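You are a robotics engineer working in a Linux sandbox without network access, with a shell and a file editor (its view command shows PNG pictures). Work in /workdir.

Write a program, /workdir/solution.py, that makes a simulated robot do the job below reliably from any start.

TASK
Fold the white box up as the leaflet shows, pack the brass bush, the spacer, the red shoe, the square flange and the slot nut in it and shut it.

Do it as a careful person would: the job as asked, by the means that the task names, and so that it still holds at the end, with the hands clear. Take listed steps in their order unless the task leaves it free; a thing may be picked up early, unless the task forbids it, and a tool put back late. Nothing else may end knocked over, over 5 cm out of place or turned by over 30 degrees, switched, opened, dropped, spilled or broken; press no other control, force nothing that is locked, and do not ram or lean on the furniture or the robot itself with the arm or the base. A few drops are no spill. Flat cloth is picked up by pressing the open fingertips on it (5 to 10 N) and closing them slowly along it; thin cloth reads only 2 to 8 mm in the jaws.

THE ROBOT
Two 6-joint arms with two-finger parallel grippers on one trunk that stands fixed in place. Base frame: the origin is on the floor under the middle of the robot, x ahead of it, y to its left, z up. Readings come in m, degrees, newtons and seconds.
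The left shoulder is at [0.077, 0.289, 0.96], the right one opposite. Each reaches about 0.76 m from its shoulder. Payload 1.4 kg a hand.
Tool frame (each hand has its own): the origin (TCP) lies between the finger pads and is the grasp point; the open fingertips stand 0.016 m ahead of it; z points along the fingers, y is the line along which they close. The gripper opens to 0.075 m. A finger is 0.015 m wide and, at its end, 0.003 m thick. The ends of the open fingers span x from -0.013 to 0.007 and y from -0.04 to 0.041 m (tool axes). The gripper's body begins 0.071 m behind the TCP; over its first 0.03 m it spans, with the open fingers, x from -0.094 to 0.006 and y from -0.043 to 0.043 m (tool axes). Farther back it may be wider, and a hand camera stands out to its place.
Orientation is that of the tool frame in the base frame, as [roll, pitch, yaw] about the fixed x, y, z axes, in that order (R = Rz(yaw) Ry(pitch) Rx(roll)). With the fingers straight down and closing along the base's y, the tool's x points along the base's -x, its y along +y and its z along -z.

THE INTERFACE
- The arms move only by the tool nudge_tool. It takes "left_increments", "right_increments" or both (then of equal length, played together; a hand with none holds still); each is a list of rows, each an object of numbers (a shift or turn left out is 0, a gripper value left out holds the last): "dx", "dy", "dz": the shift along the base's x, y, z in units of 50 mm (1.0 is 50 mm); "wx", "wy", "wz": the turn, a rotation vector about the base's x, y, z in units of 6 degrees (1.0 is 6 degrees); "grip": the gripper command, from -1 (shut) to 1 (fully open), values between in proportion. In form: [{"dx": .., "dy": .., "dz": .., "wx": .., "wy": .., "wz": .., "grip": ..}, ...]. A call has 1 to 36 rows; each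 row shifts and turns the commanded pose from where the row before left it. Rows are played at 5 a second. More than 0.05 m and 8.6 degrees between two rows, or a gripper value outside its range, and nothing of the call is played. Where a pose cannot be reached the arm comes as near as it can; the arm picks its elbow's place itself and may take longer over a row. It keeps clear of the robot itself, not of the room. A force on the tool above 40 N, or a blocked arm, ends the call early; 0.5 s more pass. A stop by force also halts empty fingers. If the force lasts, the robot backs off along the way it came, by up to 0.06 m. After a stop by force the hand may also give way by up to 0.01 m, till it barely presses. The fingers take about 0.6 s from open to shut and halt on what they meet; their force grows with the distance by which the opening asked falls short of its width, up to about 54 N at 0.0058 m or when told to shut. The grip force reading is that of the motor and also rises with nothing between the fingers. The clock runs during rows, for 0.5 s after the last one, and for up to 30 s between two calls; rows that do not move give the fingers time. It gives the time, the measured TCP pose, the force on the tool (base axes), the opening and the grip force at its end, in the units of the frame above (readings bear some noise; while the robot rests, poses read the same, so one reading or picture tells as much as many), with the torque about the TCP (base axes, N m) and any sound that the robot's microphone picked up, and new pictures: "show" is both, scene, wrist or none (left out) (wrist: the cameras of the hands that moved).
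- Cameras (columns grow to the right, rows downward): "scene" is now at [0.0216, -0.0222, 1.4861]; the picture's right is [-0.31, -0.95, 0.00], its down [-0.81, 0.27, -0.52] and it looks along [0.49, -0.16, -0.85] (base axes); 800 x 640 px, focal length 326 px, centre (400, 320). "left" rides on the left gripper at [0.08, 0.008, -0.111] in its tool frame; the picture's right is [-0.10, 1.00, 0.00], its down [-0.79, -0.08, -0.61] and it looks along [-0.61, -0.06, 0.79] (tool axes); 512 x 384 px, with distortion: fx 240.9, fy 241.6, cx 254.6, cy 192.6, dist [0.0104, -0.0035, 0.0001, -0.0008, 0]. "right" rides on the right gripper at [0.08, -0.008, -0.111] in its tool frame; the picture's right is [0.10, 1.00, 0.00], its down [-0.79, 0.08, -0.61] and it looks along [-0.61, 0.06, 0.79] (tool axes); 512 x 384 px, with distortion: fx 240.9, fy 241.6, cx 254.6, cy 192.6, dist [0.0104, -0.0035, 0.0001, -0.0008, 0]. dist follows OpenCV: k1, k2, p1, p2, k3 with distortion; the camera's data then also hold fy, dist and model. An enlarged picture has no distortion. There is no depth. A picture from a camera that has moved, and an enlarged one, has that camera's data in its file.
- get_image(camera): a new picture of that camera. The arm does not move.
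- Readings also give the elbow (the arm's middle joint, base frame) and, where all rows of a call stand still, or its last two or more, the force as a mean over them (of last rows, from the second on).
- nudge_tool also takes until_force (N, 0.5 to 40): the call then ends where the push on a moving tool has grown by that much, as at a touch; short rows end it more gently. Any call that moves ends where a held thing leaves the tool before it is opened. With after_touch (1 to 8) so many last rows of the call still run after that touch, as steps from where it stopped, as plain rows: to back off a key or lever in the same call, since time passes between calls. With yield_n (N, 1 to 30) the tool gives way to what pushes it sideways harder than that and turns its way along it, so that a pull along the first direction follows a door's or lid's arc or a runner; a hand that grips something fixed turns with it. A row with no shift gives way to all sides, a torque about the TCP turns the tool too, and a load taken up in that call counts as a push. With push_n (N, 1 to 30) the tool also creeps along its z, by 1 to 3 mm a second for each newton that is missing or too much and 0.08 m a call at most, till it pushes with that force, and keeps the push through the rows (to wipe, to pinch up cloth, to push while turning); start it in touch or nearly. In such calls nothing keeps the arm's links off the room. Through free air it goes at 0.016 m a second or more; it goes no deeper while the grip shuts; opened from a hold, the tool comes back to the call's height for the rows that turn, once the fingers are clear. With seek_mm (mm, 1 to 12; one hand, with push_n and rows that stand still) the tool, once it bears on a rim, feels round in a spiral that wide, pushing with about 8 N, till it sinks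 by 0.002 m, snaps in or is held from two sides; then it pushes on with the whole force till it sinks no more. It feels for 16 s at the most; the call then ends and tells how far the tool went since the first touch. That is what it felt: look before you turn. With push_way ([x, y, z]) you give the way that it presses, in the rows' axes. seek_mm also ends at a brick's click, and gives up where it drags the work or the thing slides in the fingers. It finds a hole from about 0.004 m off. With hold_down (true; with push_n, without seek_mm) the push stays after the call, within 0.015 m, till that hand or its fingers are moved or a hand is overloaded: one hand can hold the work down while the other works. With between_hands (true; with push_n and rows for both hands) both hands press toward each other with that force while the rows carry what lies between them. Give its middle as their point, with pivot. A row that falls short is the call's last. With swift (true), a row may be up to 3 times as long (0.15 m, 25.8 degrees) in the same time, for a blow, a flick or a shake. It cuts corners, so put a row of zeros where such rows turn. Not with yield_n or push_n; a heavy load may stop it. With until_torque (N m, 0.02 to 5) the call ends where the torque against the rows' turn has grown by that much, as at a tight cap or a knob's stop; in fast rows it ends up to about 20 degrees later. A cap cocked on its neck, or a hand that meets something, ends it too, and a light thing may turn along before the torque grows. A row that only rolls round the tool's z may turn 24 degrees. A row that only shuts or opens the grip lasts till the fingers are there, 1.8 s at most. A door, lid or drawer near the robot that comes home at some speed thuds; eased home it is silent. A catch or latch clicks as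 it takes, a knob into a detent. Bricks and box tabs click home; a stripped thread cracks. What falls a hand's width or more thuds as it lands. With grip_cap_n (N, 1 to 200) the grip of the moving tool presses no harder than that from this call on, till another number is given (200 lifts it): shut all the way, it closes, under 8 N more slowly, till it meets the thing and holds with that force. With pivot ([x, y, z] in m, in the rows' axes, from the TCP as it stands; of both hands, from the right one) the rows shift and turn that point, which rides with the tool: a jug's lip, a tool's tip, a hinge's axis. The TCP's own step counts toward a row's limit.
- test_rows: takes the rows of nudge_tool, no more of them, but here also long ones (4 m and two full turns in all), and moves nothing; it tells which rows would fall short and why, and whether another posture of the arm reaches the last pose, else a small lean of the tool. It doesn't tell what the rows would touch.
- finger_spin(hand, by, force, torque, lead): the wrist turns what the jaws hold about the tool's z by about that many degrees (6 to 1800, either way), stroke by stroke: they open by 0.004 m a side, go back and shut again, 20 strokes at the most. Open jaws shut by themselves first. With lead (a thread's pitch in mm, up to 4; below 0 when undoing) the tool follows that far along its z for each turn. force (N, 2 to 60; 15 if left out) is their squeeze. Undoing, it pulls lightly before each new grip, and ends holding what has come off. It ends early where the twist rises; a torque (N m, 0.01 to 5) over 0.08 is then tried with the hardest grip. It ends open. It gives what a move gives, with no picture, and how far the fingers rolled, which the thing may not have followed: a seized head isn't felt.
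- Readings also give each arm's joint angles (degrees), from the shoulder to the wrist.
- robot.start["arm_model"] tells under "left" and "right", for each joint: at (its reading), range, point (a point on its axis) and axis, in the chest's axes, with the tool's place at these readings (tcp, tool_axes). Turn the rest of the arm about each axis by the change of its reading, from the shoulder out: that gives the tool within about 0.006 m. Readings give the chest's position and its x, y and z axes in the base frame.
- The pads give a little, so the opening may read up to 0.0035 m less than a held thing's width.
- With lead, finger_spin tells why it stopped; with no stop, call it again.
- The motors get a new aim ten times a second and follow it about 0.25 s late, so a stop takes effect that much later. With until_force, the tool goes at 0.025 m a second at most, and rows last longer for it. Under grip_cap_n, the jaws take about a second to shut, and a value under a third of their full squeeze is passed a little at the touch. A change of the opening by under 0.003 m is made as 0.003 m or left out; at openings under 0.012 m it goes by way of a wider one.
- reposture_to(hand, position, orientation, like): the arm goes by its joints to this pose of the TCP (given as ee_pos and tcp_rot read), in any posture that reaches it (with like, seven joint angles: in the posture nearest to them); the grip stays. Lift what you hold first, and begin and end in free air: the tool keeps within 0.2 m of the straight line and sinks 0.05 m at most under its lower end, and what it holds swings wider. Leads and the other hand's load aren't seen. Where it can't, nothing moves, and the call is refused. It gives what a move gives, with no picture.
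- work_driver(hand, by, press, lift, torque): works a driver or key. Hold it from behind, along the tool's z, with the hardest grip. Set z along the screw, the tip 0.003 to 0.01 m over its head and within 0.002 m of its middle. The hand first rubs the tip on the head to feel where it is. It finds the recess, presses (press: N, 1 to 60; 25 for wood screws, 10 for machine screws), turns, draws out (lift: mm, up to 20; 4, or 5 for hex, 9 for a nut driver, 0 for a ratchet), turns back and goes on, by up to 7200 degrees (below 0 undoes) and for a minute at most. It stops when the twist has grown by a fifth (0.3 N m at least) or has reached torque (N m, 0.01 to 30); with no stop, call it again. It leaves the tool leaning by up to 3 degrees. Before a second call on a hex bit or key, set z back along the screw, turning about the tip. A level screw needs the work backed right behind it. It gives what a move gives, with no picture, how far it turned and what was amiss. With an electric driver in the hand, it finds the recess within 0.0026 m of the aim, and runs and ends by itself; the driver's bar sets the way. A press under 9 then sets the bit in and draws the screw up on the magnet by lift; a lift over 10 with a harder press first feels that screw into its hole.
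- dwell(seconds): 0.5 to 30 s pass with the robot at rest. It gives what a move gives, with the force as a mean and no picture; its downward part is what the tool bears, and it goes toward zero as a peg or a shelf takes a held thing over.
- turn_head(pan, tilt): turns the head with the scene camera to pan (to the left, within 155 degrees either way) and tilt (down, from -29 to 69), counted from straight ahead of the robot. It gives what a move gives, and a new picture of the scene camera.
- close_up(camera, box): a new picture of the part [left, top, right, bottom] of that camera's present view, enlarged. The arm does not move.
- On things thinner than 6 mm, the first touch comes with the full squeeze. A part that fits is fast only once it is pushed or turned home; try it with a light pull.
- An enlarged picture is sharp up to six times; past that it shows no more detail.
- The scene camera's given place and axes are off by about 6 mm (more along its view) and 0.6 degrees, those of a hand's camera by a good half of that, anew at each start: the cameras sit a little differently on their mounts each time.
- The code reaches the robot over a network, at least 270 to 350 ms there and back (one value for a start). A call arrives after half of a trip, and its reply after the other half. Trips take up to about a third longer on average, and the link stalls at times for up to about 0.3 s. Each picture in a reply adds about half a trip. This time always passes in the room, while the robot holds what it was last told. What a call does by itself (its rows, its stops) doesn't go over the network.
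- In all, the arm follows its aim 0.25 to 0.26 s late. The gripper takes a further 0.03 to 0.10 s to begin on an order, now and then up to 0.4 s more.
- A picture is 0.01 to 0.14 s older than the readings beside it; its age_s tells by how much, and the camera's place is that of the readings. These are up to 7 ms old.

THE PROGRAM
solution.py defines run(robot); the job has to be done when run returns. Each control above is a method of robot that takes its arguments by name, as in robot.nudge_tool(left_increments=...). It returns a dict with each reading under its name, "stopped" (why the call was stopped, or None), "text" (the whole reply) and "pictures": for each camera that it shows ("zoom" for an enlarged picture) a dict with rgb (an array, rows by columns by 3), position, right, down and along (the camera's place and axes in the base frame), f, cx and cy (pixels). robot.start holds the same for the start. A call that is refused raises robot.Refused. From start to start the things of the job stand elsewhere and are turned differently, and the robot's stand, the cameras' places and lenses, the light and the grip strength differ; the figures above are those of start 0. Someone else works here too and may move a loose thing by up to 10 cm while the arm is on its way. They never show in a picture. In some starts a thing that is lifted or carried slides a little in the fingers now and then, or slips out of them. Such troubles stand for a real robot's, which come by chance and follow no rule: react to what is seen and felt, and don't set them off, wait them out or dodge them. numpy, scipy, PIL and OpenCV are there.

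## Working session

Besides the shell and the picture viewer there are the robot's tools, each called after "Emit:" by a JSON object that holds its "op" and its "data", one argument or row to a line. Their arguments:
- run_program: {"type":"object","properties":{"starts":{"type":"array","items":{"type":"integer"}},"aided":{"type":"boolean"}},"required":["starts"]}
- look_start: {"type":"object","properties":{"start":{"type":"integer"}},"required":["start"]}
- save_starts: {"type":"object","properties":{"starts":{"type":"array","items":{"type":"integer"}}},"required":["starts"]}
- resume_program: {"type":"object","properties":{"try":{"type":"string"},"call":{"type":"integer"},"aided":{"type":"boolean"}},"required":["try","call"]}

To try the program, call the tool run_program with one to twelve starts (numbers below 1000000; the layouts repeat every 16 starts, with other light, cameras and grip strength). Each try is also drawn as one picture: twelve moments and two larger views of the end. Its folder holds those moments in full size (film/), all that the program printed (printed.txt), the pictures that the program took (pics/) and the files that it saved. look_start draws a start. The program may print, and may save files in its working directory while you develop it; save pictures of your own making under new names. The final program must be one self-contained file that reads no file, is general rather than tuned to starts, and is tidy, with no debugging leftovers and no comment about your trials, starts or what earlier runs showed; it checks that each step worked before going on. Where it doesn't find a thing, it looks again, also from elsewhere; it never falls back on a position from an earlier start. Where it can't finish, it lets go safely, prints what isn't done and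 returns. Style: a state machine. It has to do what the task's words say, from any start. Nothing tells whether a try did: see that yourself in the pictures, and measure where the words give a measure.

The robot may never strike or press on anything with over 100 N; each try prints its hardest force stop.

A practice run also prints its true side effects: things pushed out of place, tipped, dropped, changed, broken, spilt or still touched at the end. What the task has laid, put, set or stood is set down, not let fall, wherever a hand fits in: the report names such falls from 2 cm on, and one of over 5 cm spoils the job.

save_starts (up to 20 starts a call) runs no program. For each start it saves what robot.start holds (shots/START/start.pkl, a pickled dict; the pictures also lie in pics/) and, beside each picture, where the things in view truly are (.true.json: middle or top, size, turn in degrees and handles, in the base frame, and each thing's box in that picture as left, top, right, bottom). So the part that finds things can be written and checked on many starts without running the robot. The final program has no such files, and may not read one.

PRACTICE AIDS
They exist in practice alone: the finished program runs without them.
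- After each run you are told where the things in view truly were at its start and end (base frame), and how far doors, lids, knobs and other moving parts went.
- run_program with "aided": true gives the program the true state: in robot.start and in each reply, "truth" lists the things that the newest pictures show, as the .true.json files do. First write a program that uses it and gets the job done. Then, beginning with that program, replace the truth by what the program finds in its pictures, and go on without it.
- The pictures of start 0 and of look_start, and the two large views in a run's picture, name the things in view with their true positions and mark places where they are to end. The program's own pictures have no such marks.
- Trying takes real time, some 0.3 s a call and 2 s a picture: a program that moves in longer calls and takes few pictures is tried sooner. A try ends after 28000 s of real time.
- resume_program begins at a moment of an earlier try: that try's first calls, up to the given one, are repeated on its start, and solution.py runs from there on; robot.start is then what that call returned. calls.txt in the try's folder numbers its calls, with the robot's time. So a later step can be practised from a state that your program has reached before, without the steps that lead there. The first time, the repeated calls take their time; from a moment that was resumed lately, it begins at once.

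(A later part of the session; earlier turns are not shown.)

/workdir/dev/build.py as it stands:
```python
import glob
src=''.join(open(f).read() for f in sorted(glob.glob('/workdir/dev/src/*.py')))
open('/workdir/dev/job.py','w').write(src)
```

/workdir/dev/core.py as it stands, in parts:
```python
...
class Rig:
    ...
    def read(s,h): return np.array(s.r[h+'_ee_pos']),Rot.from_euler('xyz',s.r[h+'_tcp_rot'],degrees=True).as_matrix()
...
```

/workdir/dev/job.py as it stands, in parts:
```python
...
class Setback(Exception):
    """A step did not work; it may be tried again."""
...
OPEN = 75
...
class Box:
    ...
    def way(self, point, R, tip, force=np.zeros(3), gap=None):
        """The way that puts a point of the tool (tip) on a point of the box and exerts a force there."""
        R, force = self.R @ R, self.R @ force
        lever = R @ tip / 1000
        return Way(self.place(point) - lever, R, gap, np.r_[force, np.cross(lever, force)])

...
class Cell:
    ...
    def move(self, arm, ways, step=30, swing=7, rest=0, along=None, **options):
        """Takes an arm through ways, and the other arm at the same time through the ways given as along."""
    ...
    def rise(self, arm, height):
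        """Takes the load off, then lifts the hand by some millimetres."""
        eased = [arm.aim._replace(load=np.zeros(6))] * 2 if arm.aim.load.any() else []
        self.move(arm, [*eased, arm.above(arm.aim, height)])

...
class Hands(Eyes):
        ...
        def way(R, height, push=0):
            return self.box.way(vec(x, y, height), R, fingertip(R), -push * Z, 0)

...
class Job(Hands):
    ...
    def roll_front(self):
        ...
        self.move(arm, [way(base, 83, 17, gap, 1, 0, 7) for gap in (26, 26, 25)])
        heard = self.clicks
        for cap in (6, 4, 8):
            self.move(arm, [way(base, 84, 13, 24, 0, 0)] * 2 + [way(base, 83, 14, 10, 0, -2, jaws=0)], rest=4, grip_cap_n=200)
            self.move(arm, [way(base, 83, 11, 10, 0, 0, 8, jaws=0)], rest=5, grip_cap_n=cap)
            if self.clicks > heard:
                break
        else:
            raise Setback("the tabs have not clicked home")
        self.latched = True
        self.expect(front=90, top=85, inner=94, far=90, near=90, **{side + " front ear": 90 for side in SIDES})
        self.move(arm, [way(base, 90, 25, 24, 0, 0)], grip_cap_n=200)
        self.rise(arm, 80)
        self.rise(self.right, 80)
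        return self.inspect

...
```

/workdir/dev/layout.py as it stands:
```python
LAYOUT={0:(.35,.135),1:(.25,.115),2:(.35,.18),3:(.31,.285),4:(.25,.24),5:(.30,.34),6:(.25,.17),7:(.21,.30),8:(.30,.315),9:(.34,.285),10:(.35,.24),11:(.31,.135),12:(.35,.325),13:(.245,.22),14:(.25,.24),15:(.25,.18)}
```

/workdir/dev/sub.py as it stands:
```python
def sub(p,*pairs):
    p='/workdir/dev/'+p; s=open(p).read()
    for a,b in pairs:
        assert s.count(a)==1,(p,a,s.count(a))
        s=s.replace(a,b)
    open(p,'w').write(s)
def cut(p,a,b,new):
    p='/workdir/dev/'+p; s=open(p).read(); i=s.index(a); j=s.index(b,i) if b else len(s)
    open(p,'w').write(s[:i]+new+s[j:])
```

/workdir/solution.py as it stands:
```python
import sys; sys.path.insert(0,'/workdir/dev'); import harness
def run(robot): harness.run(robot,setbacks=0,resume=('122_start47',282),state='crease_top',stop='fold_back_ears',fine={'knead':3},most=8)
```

```bash
cd /workdir/dev; cat src/b_box.py src/d_eyes.py
```

```text
# --------------------------------------------------------------------------------------------- box

CARD, WALL, LID = 2.8, 49.3, 153.1
Panel = namedtuple("Panel", "parent hinge out outline")


def make_panels():
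    """The flat blank: each panel's parent, a point of its crease, the way it sticks out, its outline."""
    def both(half):
        return half + [(-x, y) for x, y in half[::-1]]

    panels = {
        "floor": (None, (0, 0), Y, both([(86.5, -81.5), (86.5, 81.5)])),
        "front": ("floor", (0, 81.5), Y, both([(87, 81.5), (87, 130.7)])),
        "top": ("front", (0, 130.7), Y, both([(83.4, 130.7), (83.4, 137.4)])),
        "inner": ("top", (0, 137.4), Y,
                  both([(83.4, 137.4), (81.2, 183.7), (65, 183.7), (63, 186.6), (31, 186.6), (29, 183.7)])),
        "back": ("floor", (0, -81.5), -Y, both([(86.5, -130.9), (86.5, -81.5)])),
        "lid": ("back", (0, -130.9), -Y, both([(82.5, -284), (82.5, -130.9)])),
        "tuck": ("lid", (0, -284), -Y, both([(65.4, -323), (76.4, -284)]))}
    for sign, side in ((1, "far"), (-1, "near")):
        for name, parent, (hinge_x, hinge_y), out, outline in (
                (side, "floor", (86.5, 0), sign * X, [(86.5, -78.5), (135.7, -78.5), (135.7, 78.5), (86.5, 78.5)]),
                (side + " front ear", side, (86.5, 78.5), Y,
                 [(89.7, 78.5), (133.7, 78.5), (133.7, 117.5), (124.3, 137.6), (89.7, 137.6)]),
                (side + " back ear", side, (86.5, -78.5), -Y,
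                 [(89.7, -135), (124.3, -135), (133.7, -114.5), (133.7, -78.5), (89.7, -78.5)]),
                (side + " wing", "lid", (82.5, -215), sign * X,
                 [(82.5, -136.5), (82.5, -277), (122.6, -261), (122.6, -181), (114, -165), (106, -153),
                  (98, -145), (90, -139.5)])):
            panels[name] = (parent, (sign * hinge_x, hinge_y), out, [(sign * x, y) for x, y in outline][::sign])
    return {name: Panel(parent, vec(*hinge, CARD / 2), out, np.array(outline, "f4"))
            for name, (parent, hinge, out, outline) in panels.items()}


def make_rim(step=3):
    """Points on the panels' outlines: panel number, place, outward normal and whether the card is cut there."""
    rim = []
    for number, outline in [*enumerate(panel.outline for panel in PANELS.values()), *((0, slot) for slot in SLOTS)]:
        for a, b in zip(outline, np.roll(outline, -1, 0)):
            count = int(np.linalg.norm(b - a) / step)
            normal = unit(b - a)[::-1] * (1, -1)
            for k in range(count):
                point = a + (b - a) * (k + 0.5) / count
                beyond = tuple(map(float, point + 0.6 * normal))
                cut = any(outline is slot for slot in SLOTS) or all(
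                    cv2.pointPolygonTest(panel.outline, beyond, False) < 0 for panel in PANELS.values())
                rim.append((number, *point, *normal, cut))
    rim = np.array(rim)
    flat = np.zeros((len(rim), 1))
    return rim[:, 0].astype(int), np.c_[rim[:, 1:3], flat + CARD / 2], np.c_[rim[:, 3:5], flat], rim[:, 5] > 0


def make_chart():
    """The number of the panel at each millimetre of the flat blank, 255 beside it."""
    chart = np.full((700, 700), 255, "u1")
    for number, outline in [*enumerate(panel.outline for panel in PANELS.values()), *((255, slot) for slot in SLOTS)]:
        cv2.fillPoly(chart, [((outline + 350) * 16).astype("i4")], number, shift=4)
    return chart


PANELS = make_panels()
SLOTS = [np.array([(x - 18, 72.4), (x - 18, 76.7), (x + 18, 76.7), (x + 18, 72.4)], "f4") for x in (47, -47)]
RIM_PANEL, RIM_POINT, RIM_NORMAL, RIM_CUT = make_rim()
CHART = make_chart()


def hangs_on(name, hinge):
    return name == hinge or name is not None and hangs_on(PANELS[name].parent, hinge)


CARRIED = np.array([[hangs_on(name, hinge) for hinge in PANELS] for name in PANELS])

# How a flap is bent: where on its crease, the way it sticks out, its length, how far behind the crease a finger may
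# stand, the pull that keeps this finger there, the angle and force of the last press, and the angle to be kept.
Flap = namedtuple("Flap", "hinge out length room brace peak press enough")
SIDES, LID_FLAPS = ("far", "near"), ("far wing", "near wing", "tuck")
FLAPS = {"top": Flap(PANELS["top"].hinge, Y, 53, 44, 4, 154, 6, 56),
         "tuck": Flap(PANELS["tuck"].hinge, -Y, 39, 49, 1, 122, 0, 46),
         **{side: Flap(PANELS[side].hinge - 50 * Y, PANELS[side].out, WALL, 59, 4, 165, 19, 80) for side in SIDES},
         **{wing: Flap(PANELS[wing].hinge - 5 * Y, PANELS[wing].out, 40.1, 50, 1, 174, 14, 94)
            for wing in ("far wing", "near wing")}}


def set_after(peak):
    """The angle that a crease keeps after it was bent this far."""
    return 0.6 * max(peak - 15, 0)


class Box:
    """Where the box stands and how far each crease is bent."""

    def __init__(self, x, y, yaw, table, angles=None):
        self.origin, self.yaw, self.R = vec(x, y, table), yaw, turn(Z, yaw)
        self.angles = dict(angles or dict.fromkeys(PANELS, 0.0))

    def changed(self, shift=(0, 0, 0), **angles):
        return Box(*(self.origin[:2] + shift[:2]), self.yaw + shift[2], self.origin[2], {**self.angles, **angles})

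    def moved(self, pivot, shift, spin):
        """The box shifted and turned about one of its points."""
        turned = self.changed((0, 0, spin))
        return turned.changed((*(self.place(pivot) + shift - turned.place(pivot))[:2], 0))

    def slope(self, name):
        """How far a flap is bent; the top counts as one with the inner wall, and the back with the lid."""
        return self.angles[name] + self.angles[{"top": "inner", "back": "lid"}.get(name, "floor")]

    def place(self, point):
        return self.origin + point @ self.R.T / 1000

    def local(self, p):
        return 1000 * (p - self.origin) @ self.R

    def way(self, point, R, tip, force=np.zeros(3), gap=None):
        """The way that puts a point of the tool (tip) on a point of the box and exerts a force there."""
        R, force = self.R @ R, self.R @ force
        lever = R @ tip / 1000
        return Way(self.place(point) - lever, R, gap, np.r_[force, np.cross(lever, force)])

    def frames(self):
        """For each panel the turn and shift from the flat blank to its present place in the box frame."""
        frames = {None: (np.eye(3), np.zeros(3))}
        for name, panel in PANELS.items():
            R, t = frames[panel.parent]
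            bend = tilt(panel.out, self.angles[name])
            frames[name] = R @ bend, R @ (panel.hinge - bend @ panel.hinge) + t
        return tuple(np.array(part) for part in zip(*(frames[name] for name in PANELS)))

    def edges(self):
        """The rim points in the box frame."""
        R, t = (part[RIM_PANEL] for part in self.frames)
        return np.einsum("nij,nj->ni", R, RIM_POINT) + t

    def covers(self, eye, targets):
        """For rays from the eye to targets (box frame), the share of the way at which they first meet card."""
        R, t = self.frames
        start, along = (eye - t)[:, None] @ R, (targets - eye) @ R
        share = (CARD / 2 * (1 + np.sign(start[..., 2] - CARD / 2)) - start[..., 2]) / (along[..., 2] + 1e-9)
        column, row = (np.clip(start[..., k] + share * along[..., k] + 350.5, 0, 699).astype(int) for k in (0, 1))
        return np.where((CHART[row, column] == np.arange(len(R))[:, None]) & (share > 0), share, np.inf).min(0)


# ------------------------------------------------------------------------------------------- parts

class Part(namedtuple("Part", "round tiers bore colour tolerance slot")):
    """Whether it is round, its length and width at some heights, its bore (all mm), its tint and its place in the box."""

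    @property
    def length(self):
        return self.tiers[0][0]

    def span(self, across):
        return self.tiers[0][0 if across else 1]

    def rings(self, yaw):
        """Points (mm) round each tier, and the level directions out of them."""
        ring = CIRCLE if self.round else CIRCLE / np.abs(CIRCLE).max(1, keepdims=True)
        rings = np.array([ring * (length / 2, width / 2, 0) + height * Z for length, width, height in self.tiers])
        return rings @ turn(Z, yaw).T, (ring if self.round else np.trunc(ring)) @ turn(Z, yaw).T

    def silhouette(self, yaw, sight):
        """Points (mm) at which the part's colour is seen to end along a line of sight, and the directions out of it."""
        rings, out = self.rings(yaw)
        points = rings[dot(rings - sight * rings[..., 2:] / sight[2], out)[..., 0].argmax(0), np.arange(len(out))]
        if self.bore:
            return np.vstack([points, CIRCLE[::2] * self.bore / 2 + self.tiers[-1][2] * Z]), np.vstack([out, -CIRCLE[::2]])
        return points, out


CIRCLE = np.array([(cos(angle), sin(angle), 0) for angle in np.arange(5.625, 360, 11.25)])
PARTS = {
    "brass bush": Part(True, [(38, 38, 0), (38, 38, 3), (28, 28, 20)], 0, (0.04, -0.4, -0.65), (0.08, 0.17, 0.45), (-44, -31)),
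    "spacer": Part(True, [(42, 42, 0), (42, 42, 17)], 0, (-0.48, 0.62, -0.75), (0.17, 0.2, 0.7), (44, -31)),
    "red shoe": Part(False, [(52, 26, 0), (52, 26, 18)], 0, (0.95, 0.05, -0.85), (0.2, 0.2, 0.6), (-38, 31)),
    "square flange": Part(False, [(46, 46, 16)], 26, (-0.15, 0.31, 0.14), (0.06, 0.08, 0.5), (40, 29)),
    "slot nut": Part(False, [(32, 30, 0), (32, 30, 8), (32, 18, 20)], 0, (-0.13, 0.26, -1.6), (0.15, 0.25, 0.35), (-1, -33))}

# The room kept for the other job's things, from the yellow line's front end; the taller ones stand farther back.
NEIGHBOURS = np.vstack([corners((depth - 0.02, depth, depth + 0.02), np.arange(start, 0.3, 0.02), np.arange(top, 0, -0.02))
                        for depth, start, top in ((0.09, 0.095, 0.025), (0.21, 0.045, 0.045), (0.31, 0.045, 0.125))])

# The middle of a part's foot and the heading of its length.
Spot = namedtuple("Spot", "p yaw")


def crown(name, spot):
    """Points round the tiers of a part."""
    return spot.p + np.vstack(PARTS[name].rings(spot.yaw)[0]) / 1000


def grip(place, heading, lean, gap):
    """The way at which the fingers stand on both sides of a part's foot."""
    R = turn(Z, heading) @ ahead(lean)
    middle = R @ vec(0, 0, 8)
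    return Way(place + vec(-middle[0], -middle[1], 4.5 - R[2] @ fingertip(R)) / 1000, R, gap)


# ---------------------------------------------------------------------------------------- looking

TABLE = 0.74
FROM_AFAR = (32, 24, 16, 12, 8, 6, 4, 3, 2, 2)


def grid(xs, ys, z, step):
    return corners(np.arange(*xs, step), np.arange(*ys, step), [z])


class Eyes(Cell):
    """Keeps track of the box and the parts."""

    def __init__(self, robot):
        super().__init__(robot)
        self.box, self.parts = None, {}

    def expect(self, **angles):
        self.box = self.box.changed(**angles)

    def box_view(self):
        return self.scene_view(self.box.place(-50 * Y), 0.32)

    def find_blank(self):
        """Finds the flat blank, and from its known shape the table's height and the scene camera's tilt."""
        self.scene_error = np.zeros(6)
        for side in (-0.08, -0.25, 0.1):
            self.face(vec(0.42, side, TABLE))
            self.box = self.scene_view().slide(Box(0.45, side - 0.08, 0, TABLE), 0.27, 45)
            view = self.box_view()
            fit = view.fit(view.slide(self.box, 0.03, 6), self.box.origin, vec(12, 12, 40, 12, 12, 20) / 1000, 1,
                           reaches=FROM_AFAR[2:])
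            if match(fit.edges) > 0.7:
                break
        else:
            raise Setback("the flat blank is not in sight")
        eye = view.camera["position"]
        shift = corrected(view.camera, fit.correction, self.box.origin)["position"] - eye
        self.scene_error = np.r_[fit.correction[:2], 0, 0, 0, np.clip(shift[2], -0.018, 0.018)]
        self.table = TABLE - shift[2] + self.scene_error[5]
        self.box = Box(*(fit.box.origin - shift)[:2], fit.box.yaw, self.table)
        self.locate()

    def find_line(self):
        """Finds the yellow line that ends this job's part of the table; it begins at the table's front edge."""
        view, xs, ys = self.scene_view(), np.arange(0.1, 0.7, 0.003), np.arange(0, 0.55, 0.003)
        uv = project(view.camera, corners(xs, ys, [self.table]).reshape(len(xs), len(ys), 3))
        yellow = (sample(view.tone[..., 1] - view.tone[..., 2], uv) > 0.6) & view.shows(uv)
        counts = np.convolve(yellow.sum(0), np.ones(7) / 7, "same")
        if counts.max() < 30:
            raise Setback("the yellow line is not in sight")
        column = counts.argmax()
        self.edge, self.line = xs[yellow[:, max(column - 3, 0):column + 4].any(1).argmax()], ys[column]

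    def locate(self):
        """Finds the box and the angles of its creases with the scene camera; a lifted lid hides most of them."""
        bent = ["back"] if self.box.slope("back") > 15 else []
        suspect = ["tuck"] if bent else [name for name in BENDS if name not in SIDES or self.box.angles[name + " front ear"] < 45]
        for reach, flaps in ((0.03, (bent, suspect)), (0.16, ()), (0.03, (bent, suspect))):
            box, share = self.box_view().track(self.box, self.box.origin, vec(2, 2, 40, 8, 8, 1) / 1000, reach, *flaps)
            if share > 0.75 or not flaps:
                self.box = box
            if share > 0.75 and flaps:
                return
        raise Setback("the box is not seen as it should be")

    def locate_by(self, arm, flap=None):
        """Finds the box, and the angle of a flap, with a hand's camera."""
        view, about = self.hand_view(arm), vec(*arm.finger()[:2], self.table)
        for reach in (0.024, 0.05):
            box, share = view.track(self.box, about, vec(12, 12, 40, 8, 8, 2) / 1000, reach, [flap] if flap else [])
            if share > 0.72:
                seen = {name: box.angles[name] for name in PANELS if flap and hangs_on(name, next(iter(BENDS[flap][0])))}
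                self.box = Box(*box.origin[:2], box.yaw, self.table, {**self.box.angles, **seen})
                return
        raise Setback(f"the {arm.name} hand does not see the box as it should be")

    def check_hand(self, arm):
        """Learns an arm's errors from where its camera sees the box."""
        view, hand = self.hand_view(arm), arm.pose().p
        spread, slid = np.repeat([0.08, 0.02], 3) / min(1 + len(arm.lessons), 5), view.slide(self.box, 0.03, 9)
        guess = np.r_[0, 0, np.radians(self.box.yaw - slid.yaw), self.box.place(slid.local(hand)) - hand]
        fit = max((view.fit(self.box, hand, spread, 1, start, reaches) for start in (0 * guess, guess)
                   for reaches in (FROM_AFAR, FROM_AFAR[3:])), key=lambda fit: merit(fit.edges))
        if match(fit.edges) > 0.72:
            weight = np.linalg.cholesky(np.linalg.inv(4 * fit.doubt + np.diag(np.repeat([0.002, 0.0007], 3) ** 2))).T
            arm.learn(weight @ arm.basis(arm.q), weight @ fit.correction)

    def outlooks(self):
        """Views of the work place: first from the head, then from the hands, which see behind the box's walls."""
        yield self.box_view()
        yield self.scene_view(vec(self.edge + 0.2, self.line - 0.13, self.table), 0.3)
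        for arm, y in ((self.left, 100), (self.right, -150)):
            self.travel(arm, self.box.way(vec(40, y, 170), ahead(0), np.zeros(3), gap=OPEN), rest=2)
            view = self.hand_view(arm)
            self.park(arm)
            yield view

    def find_parts(self):
        places = grid((self.edge + 0.005, self.edge + 0.52), (self.line - 0.8, self.line + 0.13), self.table, 0.005)
        ground = grid((self.edge + 0.02, self.edge + 0.33), (self.line - 0.65, self.line), self.table, 0.01)
        found = dict.fromkeys(PARTS, (None, 0))
        for number, view in enumerate(self.outlooks()):
            tint = view.tint(self.box, ground)
            for name in PARTS:
                if found[name][1] < (0.8 if number < 2 else 0.55):
                    found[name] = max(found[name], view.seek(name, tint, self.box, places), key=lambda option: option[1])
            worst = min(found, key=lambda name: found[name][1])
            if found[worst][1] > (0.55 if number else 0.8):
                break
        if found[worst][1] < 0.42:
            raise Setback(f"the {worst} is not in sight")
        self.parts = {name: spot for name, (spot, _) in found.items()}

    def find_part(self, name, arm):
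        """Where the hand has to go for a part. What its camera cannot tell, the distance, is kept from the head's view."""
        view, before = self.hand_view(arm), self.parts[name].p
        ground = grid((max(before[0] - 0.1, self.edge), before[0] + 0.1), before[1] + vec(-0.1, 0.1), self.table, 0.01)
        places = grid(before[0] + vec(-0.04, 0.04), before[1] + vec(-0.04, 0.04), self.table, 0.005)
        spot, score = view.seek(name, view.tint(self.box, ground), self.box, places)
        if score < 0.4 or np.linalg.norm(spot.p - before) > 0.03:
            raise Setback(f"the {name} is no longer in its place")
        ray = unit(spot.p - view.camera["position"])
        return Spot(spot.p - ray / ray[2] * np.clip((spot.p - before) @ ray * ray[2], -0.005, 0.005), spot.yaw)
```

```bash
cd /workdir/dev; cat src/c_vision.py; cat harness.py
```

```text
# ------------------------------------------------------------------------------------------ vision

def project(camera, points):
    ray = (points - camera["position"]) @ np.c_[camera["right"], camera["down"], camera["along"]]
    depth = np.maximum(ray[..., 2], 1e-3)
    x, y = ray[..., 0] / depth, ray[..., 1] / depth
    if "dist" in camera:
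        k1, k2, p1, p2 = camera["dist"][:4]
        r = np.minimum(x * x + y * y, 4)
        grow = 1 + k1 * r + k2 * r * r
        x, y = x * grow + 2 * p1 * x * y + p2 * (r + 2 * x * x), y * grow + p1 * (r + 2 * y * y) + 2 * p2 * x * y
    return np.stack([camera["cx"] - 0.5 + camera["f"] * x, camera["cy"] - 0.5 + camera.get("fy", camera["f"]) * y], -1)


def corrected(camera, correction, about):
    """The camera turned about a point by the first three numbers and shifted by the last three."""
    R = exp_rot(correction[:3])
    return dict(camera, position=R @ (camera["position"] - about) + about + correction[3:],
                **{axis: R @ camera[axis] for axis in ("right", "down", "along")})


def sample(image, uv):
    return map_coordinates(image, [uv[..., 1], uv[..., 0]], order=1, mode="nearest")


def paint_hull(mask, camera, points):
    ahead = (points - camera["position"]) @ camera["along"] > 0.01
    if ahead.sum() > 2:
        hull = cv2.convexHull(np.clip(project(camera, points[ahead]), -2e4, 2e4).astype("i4"))
        cv2.fillConvexPoly(mask, hull, 1)


# Points of the box's rim as a picture shows them: their numbers and places in the base frame, the nearest edge's
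# place and normal in the picture, how clear that edge is (0 to 1) and a weight for its length.
Edges = namedtuple("Edges", "chosen points uv normal clear weight")

# A box and a correction of the camera that match a picture, the correction's covariance, and the edges found.
Fit = namedtuple("Fit", "box correction doubt edges")

# For each flap the angles that are tried when it is not seen where it should be.
BENDS = {**{side: [{side: angle} for angle in np.arange(0, 112, 2.5)]
            + [{side: angle, side + " front ear": ear, side + " back ear": ear}
               for angle in np.arange(70, 101, 2.5) for ear in (-12, -25, -38)] for side in SIDES},
         "back": [{"back": back, "lid": lid} for back in range(0, 94, 3) for lid in range(0, 96, 4) if lid < back + 20],
         "top": [{"front": front, "top": min(0.9 * slope, 60 + slope / 7), "inner": slope - min(0.9 * slope, 60 + slope / 7)}
                 for front in range(0, 94, 5) for slope in range(0, 181, 5) if slope < 125 + front],
         **{name: [{name: angle} for angle in range(-60, 115, 3)] for name in PANELS if name.endswith(" ear")},
         **{name: [{name: angle} for angle in np.arange(0, 115, 2.5)] for name in LID_FLAPS}}


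def merit(edges):
    return edges.weight @ (edges.clear - 0.4)


def match(edges, among=True):
    """The share of these edges that were found; it is low if there are only few."""
    return np.sum(edges.weight * among * (edges.clear > 0.3)) / (np.sum(edges.weight * among) + 3)


class View:
    """A picture with its camera's best known pose and a mask of what the robot itself hides."""

    def __init__(self, camera, hulls):
        self.camera, self.heeded = camera, np.arange(len(RIM_PANEL))
        self.tone = np.log(cv2.GaussianBlur(camera["rgb"].astype("f4"), (0, 0), 0.7) + 12)
        self.white = 1.7 * self.tone[..., 2] - 0.7 * self.tone[..., 0]
        hidden = np.zeros(self.white.shape, "u1")
        for hull in hulls:
            paint_hull(hidden, camera, hull)
        self.hidden = cv2.dilate(hidden, np.ones((15, 15), "u1"))
        self.hidden[:4] = self.hidden[-4:] = self.hidden[:, :4] = self.hidden[:, -4:] = 1

    def shows(self, uv):
        return sample(self.hidden, uv) == 0

    def outline(self, box, camera, stride=1):
        """Where white card should be seen to end: rim numbers, places, and directions away from the white and along it.

        A cut edge that faces the camera is a brown band, which may have white on either side.
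        """
        chosen, eye = self.heeded[::stride], box.local(camera["position"])
        R, t = (part[RIM_PANEL[chosen]] for part in box.frames)
        middle, outward = (np.einsum("nij,nj->ni", R, flat[chosen]) for flat in (RIM_POINT, RIM_NORMAL))
        sight, cut = unit(eye - middle - t), RIM_CUT[chosen, None]
        face = R[:, :, 2] * np.sign(dot(sight, R[:, :, 2]))
        along = np.cross(face, outward)
        away = unit(np.cross(along, sight))
        front, back = (middle + t + CARD / 2 * side for side in (np.where(cut, face, away), -face))
        in_view = (1 - box.covers(eye, front)) * np.linalg.norm(eye - front, axis=1) < 1.8
        band = cut[:, 0] & (dot(sight, outward)[:, 0] > 0.3)
        inside, beyond = (np.isfinite(box.covers(eye, place)) for place in (front - 1.5 * away, middle + t + 3 * away))
        first, second = in_view & inside & (band | ~beyond), in_view & band & beyond
        chosen, points, away, along = (np.concatenate([a[first], b[second]]) for a, b in (
            (chosen, chosen), (front, back), (away, -away), (along, along)))
        return chosen, box.place(points), away @ box.R.T, along @ box.R.T

    def edges(self, box, camera, reach, stride=1):
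        """Looks for an edge within reach (pixels) of each point of the outline."""
        chosen, points, *directions = self.outline(box, camera, stride)
        uv, away, along = (project(camera, points + step / 1000) for step in (0, *directions))
        normal = unit(along - uv)[:, ::-1] * (1, -1)
        normal *= np.sign(dot(away - uv, normal))
        offsets = np.arange(-reach - 1.5, reach + 1.51, 0.5)
        profile = sample(self.white, uv[:, None] + offsets[:, None] * normal[:, None])
        drop, offsets = profile[:, :-4] - profile[:, 4:], offsets[3:-3]
        before, peak, after = drop[:, :-2], drop[:, 1:-1], drop[:, 2:]
        clear = np.clip((peak - 0.04) / 0.2, 0, 1) * (peak >= np.maximum(before, after)) * np.exp(-(offsets / reach) ** 2)
        best = np.arange(len(uv)), np.argmax(clear, 1)
        bulge = np.minimum(before[best] - 2 * peak[best] + after[best], -1e-6)
        offset = offsets[best[1]] + 0.25 * np.clip((before[best] - after[best]) / bulge, -2, 2)
        seen, weight = self.shows(uv), np.minimum(np.linalg.norm(along - uv, axis=1), 1.5)
        return Edges(*(part[seen] for part in (chosen, points, uv + offset[:, None] * normal, normal, clear[best], weight)))

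    def slide(self, box, reach, swing):
        """The box where the contrast across its outline is best, within a reach (m) and a swing (degrees)."""
        _, points, away, _ = self.outline(box, self.camera, 6)
        count, middle, best = int(np.clip(reach / 0.012, 6, 24)), points.mean(0), []
        shifts = corners(*[np.linspace(-reach, reach, 2 * count + 1)] * 2, [0])
        for spin in np.linspace(-swing, swing, 2 * int(max(swing / 3, 3)) + 1):
            inner, outer = (project(self.camera, (points + side * (0.002 + 0.6 * reach / count) * away - middle) @ turn(Z, spin).T
                                    + middle + shifts[:, None]) for side in (-1, 1))
            step = np.clip(sample(self.white, inner) - sample(self.white, outer), -0.5, 0.5)
            scores = ((step - 0.12) * (self.shows(inner) & self.shows(outer))).sum(1)
            best.append((scores.max(), spin, shifts[scores.argmax()]))
        _, spin, shift = max(best, key=lambda option: option[0])
        box = box.moved(box.local(middle), shift, spin)
        return self.slide(box, 0.018, 4) if reach > 0.03 else box

    def fit(self, box, about, spread, bend, correction=np.zeros(6), reaches=(8, 6, 4, 3, 2, 2)):
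        """Fits a correction of the camera about a point, and the creases' angles; spread and bend are their priors."""
        scale = np.r_[spread, 0, np.full(len(PANELS) - 1, bend)]
        numbers, first = np.r_[correction / spread, np.zeros(len(PANELS))], box
        for reach in reaches:
            camera = corrected(self.camera, (numbers * scale)[:6], about)
            edges, (R, t) = self.edges(box, camera, reach), box.frames
            uv, *moved = (((project(camera, edges.points + step) - edges.uv) * edges.normal).sum(1) for step in (0, *1e-4 * np.eye(3)))
            slope = (np.transpose(moved) - uv[:, None]) / 1e-4
            hinges = box.place(np.einsum("nij,nj->ni", R, [panel.hinge for panel in PANELS.values()]) + t)
            axes = np.einsum("nij,nj->ni", R, [np.cross(panel.out, Z) for panel in PANELS.values()]) @ box.R.T
            swing = (np.cross(axes, edges.points[:, None] - hinges) * slope[:, None]).sum(2) * CARRIED[RIM_PANEL[edges.chosen]]
            J = np.c_[np.cross(slope, edges.points - about), -slope, np.radians(swing)] * scale
            misses = uv - J @ numbers
            for _ in range(4):
                weight = edges.weight * (edges.clear > 0.1) / (1 + ((misses + J @ numbers) * 4 / reach) ** 2)
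                covariance = np.linalg.inv(J.T * weight @ J + np.eye(len(scale)))
                numbers = -covariance @ (J.T * weight @ misses)
            box = first.changed(**{name: first.angles[name] + change for name, change in zip(PANELS, (numbers * scale)[6:])})
        correction = (numbers * scale)[:6]
        return Fit(box, correction, covariance[:6, :6] * np.outer(spread, spread),
                   self.edges(box, corrected(self.camera, correction, about), 2))

    def search(self, fit, flap, about, spread):
        """The best of a fit and of those that start from other likely angles of a flap."""
        camera, fits = corrected(self.camera, fit.correction, about), [self.fit(fit.box, about, spread, 6, fit.correction)]
        options = sorted((fit.box.changed(**angles) for angles in BENDS[flap]),
                         key=lambda option: -merit(self.edges(option, camera, 5, 2)))
        for _ in range(3):
            fits.append(self.fit(options[0], about, spread, 6, fit.correction))
            options = [option for option in options
                       if max(abs(option.angles[name] - options[0].angles[name]) for name in PANELS) > 8]
        best = max(fits, key=lambda fit: merit(fit.edges))
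        return best if merit(best.edges) > merit(fits[0].edges) + 2 else fits[0]

    def track(self, box, about, spread, reach, bent=(), suspect=()):
        """The box as this picture shows it, within reach (m) of where it was, and the share of its outline that matches.

        The bent flaps are searched at all angles, the suspect ones only if they are not seen where they should be.
        """
        rest = copy.copy(self)
        rest.heeded = np.flatnonzero(~CARRIED[:, np.isin(list(PANELS), bent)].any(1)[RIM_PANEL])
        starts = box, rest.slide(box, reach, 4 + 150 * reach)
        fit = max((rest.fit(start, about, spread, 5) for start in starts), key=lambda fit: merit(fit.edges))
        for flap in (*bent, *suspect):
            if flap in bent or match(fit.edges, np.isin(list(PANELS), list(BENDS[flap][0]))[RIM_PANEL[fit.edges.chosen]]) < 0.7:
                fit = self.search(fit, flap, about, spread)
        found = fit.box.moved(fit.box.local(about), -fit.correction[3:], -np.degrees(fit.correction[2]))
        return found, match(fit.edges)

    def tint(self, box, ground):
        """Redness, blueness and brightness of each pixel, against those of the wood at the bare ones of some places."""
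        uv = project(self.camera, ground)
        uv = uv[self.shows(uv) & np.isinf(box.covers(box.local(self.camera["position"]), box.local(ground)))]
        if not len(uv):
            raise Setback("no bare table is in view")
        red, green, blue = (tone - np.median(sample(tone, uv)) for tone in self.tone.transpose(2, 0, 1))
        return np.dstack([red - green, blue - green, (red + green + blue) / 3])

    def seek(self, name, tint, box, places):
        """Where among the places (5 mm apart) a part's colour ends along its outline, and how well (0 to 1)."""
        def scores(places, yaws, width):
            table = []
            for yaw in yaws:
                points, out = part.silhouette(yaw, places.mean(0) - self.camera["position"])
                inner, outer = (sample(unlike, project(self.camera, places[:, None] + (points + side * out) / 1000))
                                for side in (-width, width))
                table.append((np.clip(outer - inner, -1, 1) * np.clip(3 - inner, 0, 1)).mean(1))
            return np.array(table)

        def refine(place, yaw):
            place = place + CARD / 1000 * Z * np.isfinite(box.covers(box.local(place + Z), box.local(place[None])))
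            near = place + corners(*[np.arange(-0.006, 0.0061, 0.001)] * 2, [0])
            yaws = vec(0) if part.round else yaw + np.arange(-15, 16, 3)
            table = scores(near, yaws, 1.5) + scores(near, yaws, 3)
            weight = np.exp(40 * (table - table.max()))
            return Spot(np.average(near, 0, weight.sum(0)), np.average(yaws, 0, weight.sum(1))), table.max() / 2

        part = PARTS[name]
        unlike = np.where(self.hidden, 9, np.linalg.norm((tint - part.colour) / part.tolerance, axis=2))
        alike = (sample(unlike, project(self.camera, places[:, None] + (11 * CIRCLE[::4] + 12 * Z) / 1000)) < 2.5).sum(1)
        places, found = places[alike >= min(3, alike.max())], []
        yaws = vec(0) if part.round else np.arange(0, 90 if part.span(0) == part.span(90) else 180, 15)
        table = scores(places, yaws, 3.5)
        for _ in range(3):
            turned, best = np.unravel_index(table.argmax(), table.shape)
            found.append(refine(places[best], yaws[turned]))
            table[:, np.linalg.norm(places - places[best], axis=1) < 0.02] = -1
        return max(found, key=lambda option: option[1])

"""Development harness: checkpoints, truth log, optional truth in place of vision."""
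import sys,pickle,os,traceback,time
sys.path.insert(0,'/workdir/dev')
exec(open('/workdir/dev/build.py').read())
import job
from job import *
np.set_printoptions(precision=1,suppress=True,linewidth=200)
TRUE={'front wall':'front','wall top':'top','inner wall':'inner','back wall':'back','lid':'lid','left side':'far','right side':'near','left front ear':'far front ear','right front ear':'near front ear','left back ear':'far back ear','right back ear':'near back ear','left lid wing':'far wing','right lid wing':'near wing','lid flap':'tuck'}
SHORT={'far front ear':'fF','near front ear':'nF','far back ear':'fB','near back ear':'nB','far wing':'fW','near wing':'nW'}
KNOWN={'time_s','stopped','text','pictures','truth','heard','chest position','chest axes','head pan, tilt'}
class Tap:
    def __init__(s,robot,n=0): s.r=robot; s.n=n; s.start=robot.start; s.Refused=robot.Refused; s.T={}; s.last=robot.start; s.shots=[]; s.calls=[]; s.sounds=''; s.note(robot.start)
    def note(s,r):
        s.now={x['name'].replace('white box ',''):x for x in r.get('truth') or []}; s.T.update(s.now)
    def __getattr__(s,k):
        def f(**a):
            r=getattr(s.r,k)(**a); s.n+=1; s.note(r); s.sounds+=str(r.get('heard') or '')+(' STOP:'+r['stopped'][11:70] if r.get('stopped') else '')
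            if 'left_ee_pos' in r: s.last=r
            odd=[x for x in r if x not in KNOWN and not x.startswith(('left_','right_')) and 'allow' not in x and 'stops so' not in x and r[x]] 
            if odd: s.sounds+=' KEYS:'+str({x:str(r[x])[:200] for x in odd})
            s.calls.append((k,a,r['text']))
            return r
        return f
LOG=None
LAYOUT={}
exec(open('/workdir/dev/layout.py').read())
def log(*a): print(*a,file=LOG,flush=True)
class Dev(Job):
    truthful=True; table=.74; lost=.15
    def angles(s,fresh=True):
        T=s.robot.now if fresh else s.robot.T
        return {TRUE.get(n,n):t['now'] for n,t in T.items() if 'now' in t}
    def true_box(s):
        T=s.robot.T; b=T['white box']; yaw=wrap(b['yaw']-180); now=s.robot.now
        P=[(PANELS[TRUE[n]].hinge[:2]*([1,1]),np.array(now[n]['pivot'][:2])) for n in('front wall','back wall','left side','right side') if n in now]
        if len(P)>1:
            a=np.array([p for p,_ in P]); c=np.array([p for _,p in P])*1000; a0=a-a.mean(0); c0=c-c.mean(0)
            y=np.degrees(np.arctan2((a0[:,0]*c0[:,1]-a0[:,1]*c0[:,0]).sum(),(a0*c0).sum())); yaw=yaw+np.clip(y-yaw,-.5,.5)*.7
        return Box(*b['centre'][:2],yaw,.74,{**dict.fromkeys(PANELS,0.),**s.angles(False)})
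    def brief(s):
        T=s.robot.now; o=''
        if 'white box' in T and s.box: b=T['white box']; d=s.box.local(np.array(b['centre'])).round().astype(int); y=wrap(b['yaw']-180-s.box.yaw); o=(f"box{d} {y:.0f}" if abs(d).max()>1 or abs(y)>1 else '')+(f" tilt{b['tilt']}" if b['tilt'] else '')
        A=s.angles(); old=s.__dict__.setdefault('seen',{})
        o+=' '+' '.join(f'{SHORT.get(n,n)}={v:.0f}' for n,v in A.items() if abs(v-old.get(n,0))>.7)
        old.update({n:v for n,v in A.items() if abs(v-old.get(n,0))>.7})
        return o
    def play(s,commands,**k):
        f=sys._getframe(1)
        if f.f_code.co_name=='move': f=f.f_back
        name=f.f_code.co_name; n=s.fine.get(name,999)
        def show(arm):
            p=arm.pose(); J=arm.chain(arm.q)[3]; fl=J@(arm.FLEX*arm.torques()); p=Way(p.p-fl[:3],exp_rot(-fl[3:])@p.R); b=s.box or Box(0,0,0,.74); snd=s.robot.sounds; s.robot.sounds=''
            tips=sorted([b.local(p.p+p.R@fingertip(p.R,y*arm.gap/2)/1000).round().astype(int) for y in((-1,1) if arm.gap>8 else (0,))],key=lambda t:t[2])
            log(s.robot.n,f'{name}:{f.f_lineno}',arm.name[0],*tips,f"g{arm.gap:.1f}"+(f"/{s.robot.last[arm.name+'_grip_force']:.0f}" if 0.5<arm.gap<74 else ''),'F',(arm.effort()@b.R).round().astype(int),f"ft{np.linalg.norm(s.robot.last[arm.name+'_ft_force']):.0f}",s.brief(),snd,f'APART {s.apart():.0f}'*int(s.apart()<20))
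        for i in range(0,len(commands),n):
            try: super().play(commands[i:i+n],**k)
            finally:
                if not(name in('travel','rise') and s.quiet):
                    if s.film and s.box and name in s.film: s.peek()
                    [show(a) for a in commands[0] if f.f_code.co_name!='play']
            if any(np.linalg.norm(a.read[0]-a.command[0])>s.lost for a in commands[0]): raise RuntimeError('lost command')
    def anchor(s,arm):
        lag=lambda:np.r_[1000*(arm.read[0]-arm.command[0]),np.degrees(log_rot(arm.read[1]@arm.command[1].T))]
        a=lag(); t=s.robot.last['time_s']; super().anchor(arm); log(s.robot.n,'anchor',arm.name,a,lag(),round(s.robot.last['time_s']-t,1))
    def apart(s):
        H=s.hulls(); axes=np.vstack([np.eye(3),s.left.pose().R.T,s.right.pose().R.T]).T
        return 1000*min(np.maximum((a@axes).min(0)-(b@axes).max(0),(b@axes).min(0)-(a@axes).max(0)).max() for a in H[:5] for b in H[9:14])
    def peek(s,r=.17):
        s.scene_view(s.box.place(vec(*s.focus)),r)
    def keep(s,kind,v):
        s.robot.shots.append(dict(n=s.robot.n,kind=kind,cam=v.camera,hidden=np.packbits(v.hidden),T=dict(s.robot.T),now=list(s.robot.now),box=s.box and (s.box.origin,s.box.yaw,dict(s.box.angles))))
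    def diff(s,flap=None):
        A=s.angles(); B=dict(s.box.angles)
        if 'top' in A and 'inner' in A: A['top']+=A.pop('inner'); B['top']+=B['inner']
        return ' '.join(f'{SHORT.get(n,n)}~{B[n]:.0f}/{A[n]:.0f}' for n in A if abs(A[n]-B[n])>5 and (flap is None or n==flap))
    def scene_view(s,*a):
        v=super().scene_view(*a); s.keep('scene',v); return v
    def hand_view(s,arm):
        v=super().hand_view(arm); s.keep(arm.name,v); return v
    def locate(s,*a):
        try: super().locate(*a)
        finally: log(s.robot.n,'locate',s.box.origin[:2]*1000,round(s.box.yaw,1),SHARES,s.brief(),'|',s.diff()); SHARES.clear()
    def locate_by(s,arm,flap=None):
        try: super().locate_by(arm,flap)
        finally: log(s.robot.n,'by',arm.name[0],s.box.origin[:2]*1000,round(s.box.yaw,1),SHARES,s.brief(),'|',s.diff(flap or '')); SHARES.clear()
    def true_part(s,name):
        t=s.robot.T.get(name); return Spot(vec(*t['centre'][:2],t['foot_top_z'][0]),t['yaw']) if t else Spot(vec(0,0,0),0)
    def find_parts(s):
        try: super().find_parts()
        finally:
            o=' '.join(f"{n.split()[-1]}{1000*(p.p-s.true_part(n).p)[:2]}" for n,p in s.parts.items() if np.linalg.norm(p.p-s.true_part(n).p)>.015)
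            o+=''.join(f" TILT {n} {s.robot.T[n]['tilt']}" for n in PARTS if s.robot.T.get(n,{}).get('tilt'))
            if o or len(SCORES)>8: log(s.robot.n,'parts',SCORES,o)
            SCORES.clear()
    def find_part(s,name,arm):
        try: p=super().find_part(name,arm); log(s.robot.n,name,SCORES,1000*(p.p-s.parts[name].p),round(wrap(p.yaw-s.parts[name].yaw,90))); return p
        finally: SCORES.clear()
    def posture(s,arm,options,needs):
        o=super().posture(arm,options,needs); m=arm.margin(needs(o))
        if m<10: log('   posture',sys._getframe(1).f_code.co_name,[i for i,x in enumerate(options) if x is o],round(m))
        return o
    def route(s,name,targets,fits):
        t=time.time(); r=super().route(name,targets,fits); log('route',name,r and (r[0].name,r[1],r[2],round(r[3]),round(r[5])),round(time.time()-t,1)); return r
SHARES,SCORES=[],[]
def spy(name,store):
    f=getattr(View,name)
    def g(*a,**k): r=f(*a,**k); store.append(round(float(r[1]),2)); return r
    setattr(View,name,g)
spy('track',SHARES); spy('seek',SCORES)
def run(robot,resume=None,stop=None,film=(),focus=(0,30,20),truthful=True,quiet=True,goal=(.44,-.12,2),cls=None,edge=.35,fine={},probe=(),most=999,state=None,setbacks=2):
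    global LOG
    LOG=open('log.txt','w'); saves={}; cls=cls or Dev; count=0; visits=Counter()
    if resume:
        saves=pickle.load(open(f'/workdir/runs/{resume[0]}/saves.pkl','rb')); saves={k:v for k,v in saves.items() if k<=resume[1]}
        name,blob=saves[resume[1]]; j=cls.__new__(cls); j.__dict__.update(pickle.loads(blob)); T=j.robot; j.robot=Tap(robot,resume[1]); j.robot.T={**T,**j.robot.T}
    else:
        j=cls(Tap(robot)); name='survey'
    [a.__dict__.setdefault('lessons',a.__dict__.get('views')) for a in j.arms]; j.__dict__.setdefault('table',.74); [a.__dict__.setdefault('vigour',1.) for a in j.arms]
    name=state or name; j.__dict__.setdefault('clicks',0); [j.__dict__.setdefault(k,v) for k,v in dict(tries=Counter(),unsettled=set(),carried=None,pressed=False,latched=False,measured=False).items()]; [a.__dict__.setdefault('adrift',True) for a in j.arms]; j.fine=fine; j.probe=probe; j.film,j.focus,j.truthful,j.quiet=film,focus,truthful,quiet
    try:
        while name:
            saves[j.robot.n]=(name,pickle.dumps({**{k:v for k,v in j.__dict__.items() if not callable(v)},'robot':j.robot.T})); log('==',name,j.robot.n,j.robot.last.get('time_s')); count+=1
            if count>most: break
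            visits[name]+=1
            if visits[name]>PATIENCE.get(name,8): name='give_up'
            if name==stop: break
            try: nxt=getattr(j,name)(); name=nxt and nxt.__name__
            except Setback as e:
                log('SETBACK',e); print('SETBACK',name,str(e)[:90]); setbacks-=1; name=setbacks>=0 and 'recover'
    except Exception: log(traceback.format_exc()); print('EXCEPTION')
    finally:
        if j.box: j.peek(); log('end',j.angles())
        pickle.dump(saves,open('saves.pkl','wb')); pickle.dump(j.robot.shots,open('shots.pkl','wb')); pickle.dump(j.robot.calls,open('calls.pkl','wb'))
```

```bash
cd /workdir/dev; cp -r src src_bak_1130; python3 - <<'EOF'
exec(open('/workdir/dev/sub.py').read())
sub('src/f_job.py',
('''        else:
            raise Setback("the tabs have not clicked home")
''','''        else:
            self.move(arm, [way(base, 90, 25, gap, 0, 0) for gap in (24, 50, OPEN, OPEN)], grip_cap_n=200)
            self.rise(arm, 80)
            raise Setback("the tabs have not clicked home")
'''))
EOF
python3 -c "import harness"; awk 'length>120' job.py | wc -l; awk 'length>120 {print FILENAME":"FNR": "length}' src/* ; python3 -m pyflakes job.py 2>&1 | head
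```

```text
50
src/a_base.py:267: 121
src/a_base.py:273: 123
src/b_box.py:150: 122
src/b_box.py:170: 123
src/b_box.py:176: 127
src/b_box.py:180: 125
src/b_box.py:183: 123
src/c_vision.py:47: 125
src/c_vision.py:109: 122
src/c_vision.py:114: 124
src/c_vision.py:122: 130
src/c_vision.py:138: 135
src/c_vision.py:142: 127
src/c_vision.py:149: 125
src/c_vision.py:156: 123
src/c_vision.py:167: 121
src/c_vision.py:176: 128
src/c_vision.py:211: 121
src/d_cell.py:38: 123
src/d_cell.py:116: 125
src/d_eyes.py:60: 130
src/d_eyes.py:75: 121
src/d_eyes.py:109: 121
src/d_eyes.py:118: 123
src/e_job.py:50: 121
src/e_job.py:70: 123
src/e_job.py:90: 123
src/e_job.py:126: 125
src/e_job.py:132: 126
src/e_job.py:158: 121
src/e_job.py:162: 122
src/e_job.py:186: 122
src/e_job.py:203: 127
src/e_job.py:218: 129
src/e_job.py:220: 124
src/e_job.py:377: 126
src/e_job.py:382: 122
src/e_job.py:385: 121
src/f_job.py:100: 122
src/f_job.py:141: 125
src/f_job.py:156: 129
src/f_job.py:174: 126
src/f_job.py:208: 124
src/f_job.py:225: 121
src/f_job.py:240: 121
src/f_job.py:244: 123
src/f_job.py:256: 125
src/f_job.py:264: 124
src/f_job.py:276: 125
src/f_job.py:302: 125
python3.13: No module named pyflakes
```

```bash
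cd /workdir/dev; cp job.py ../solution.py; cp job.py sol_v1.py
```

```text
(no output)
```

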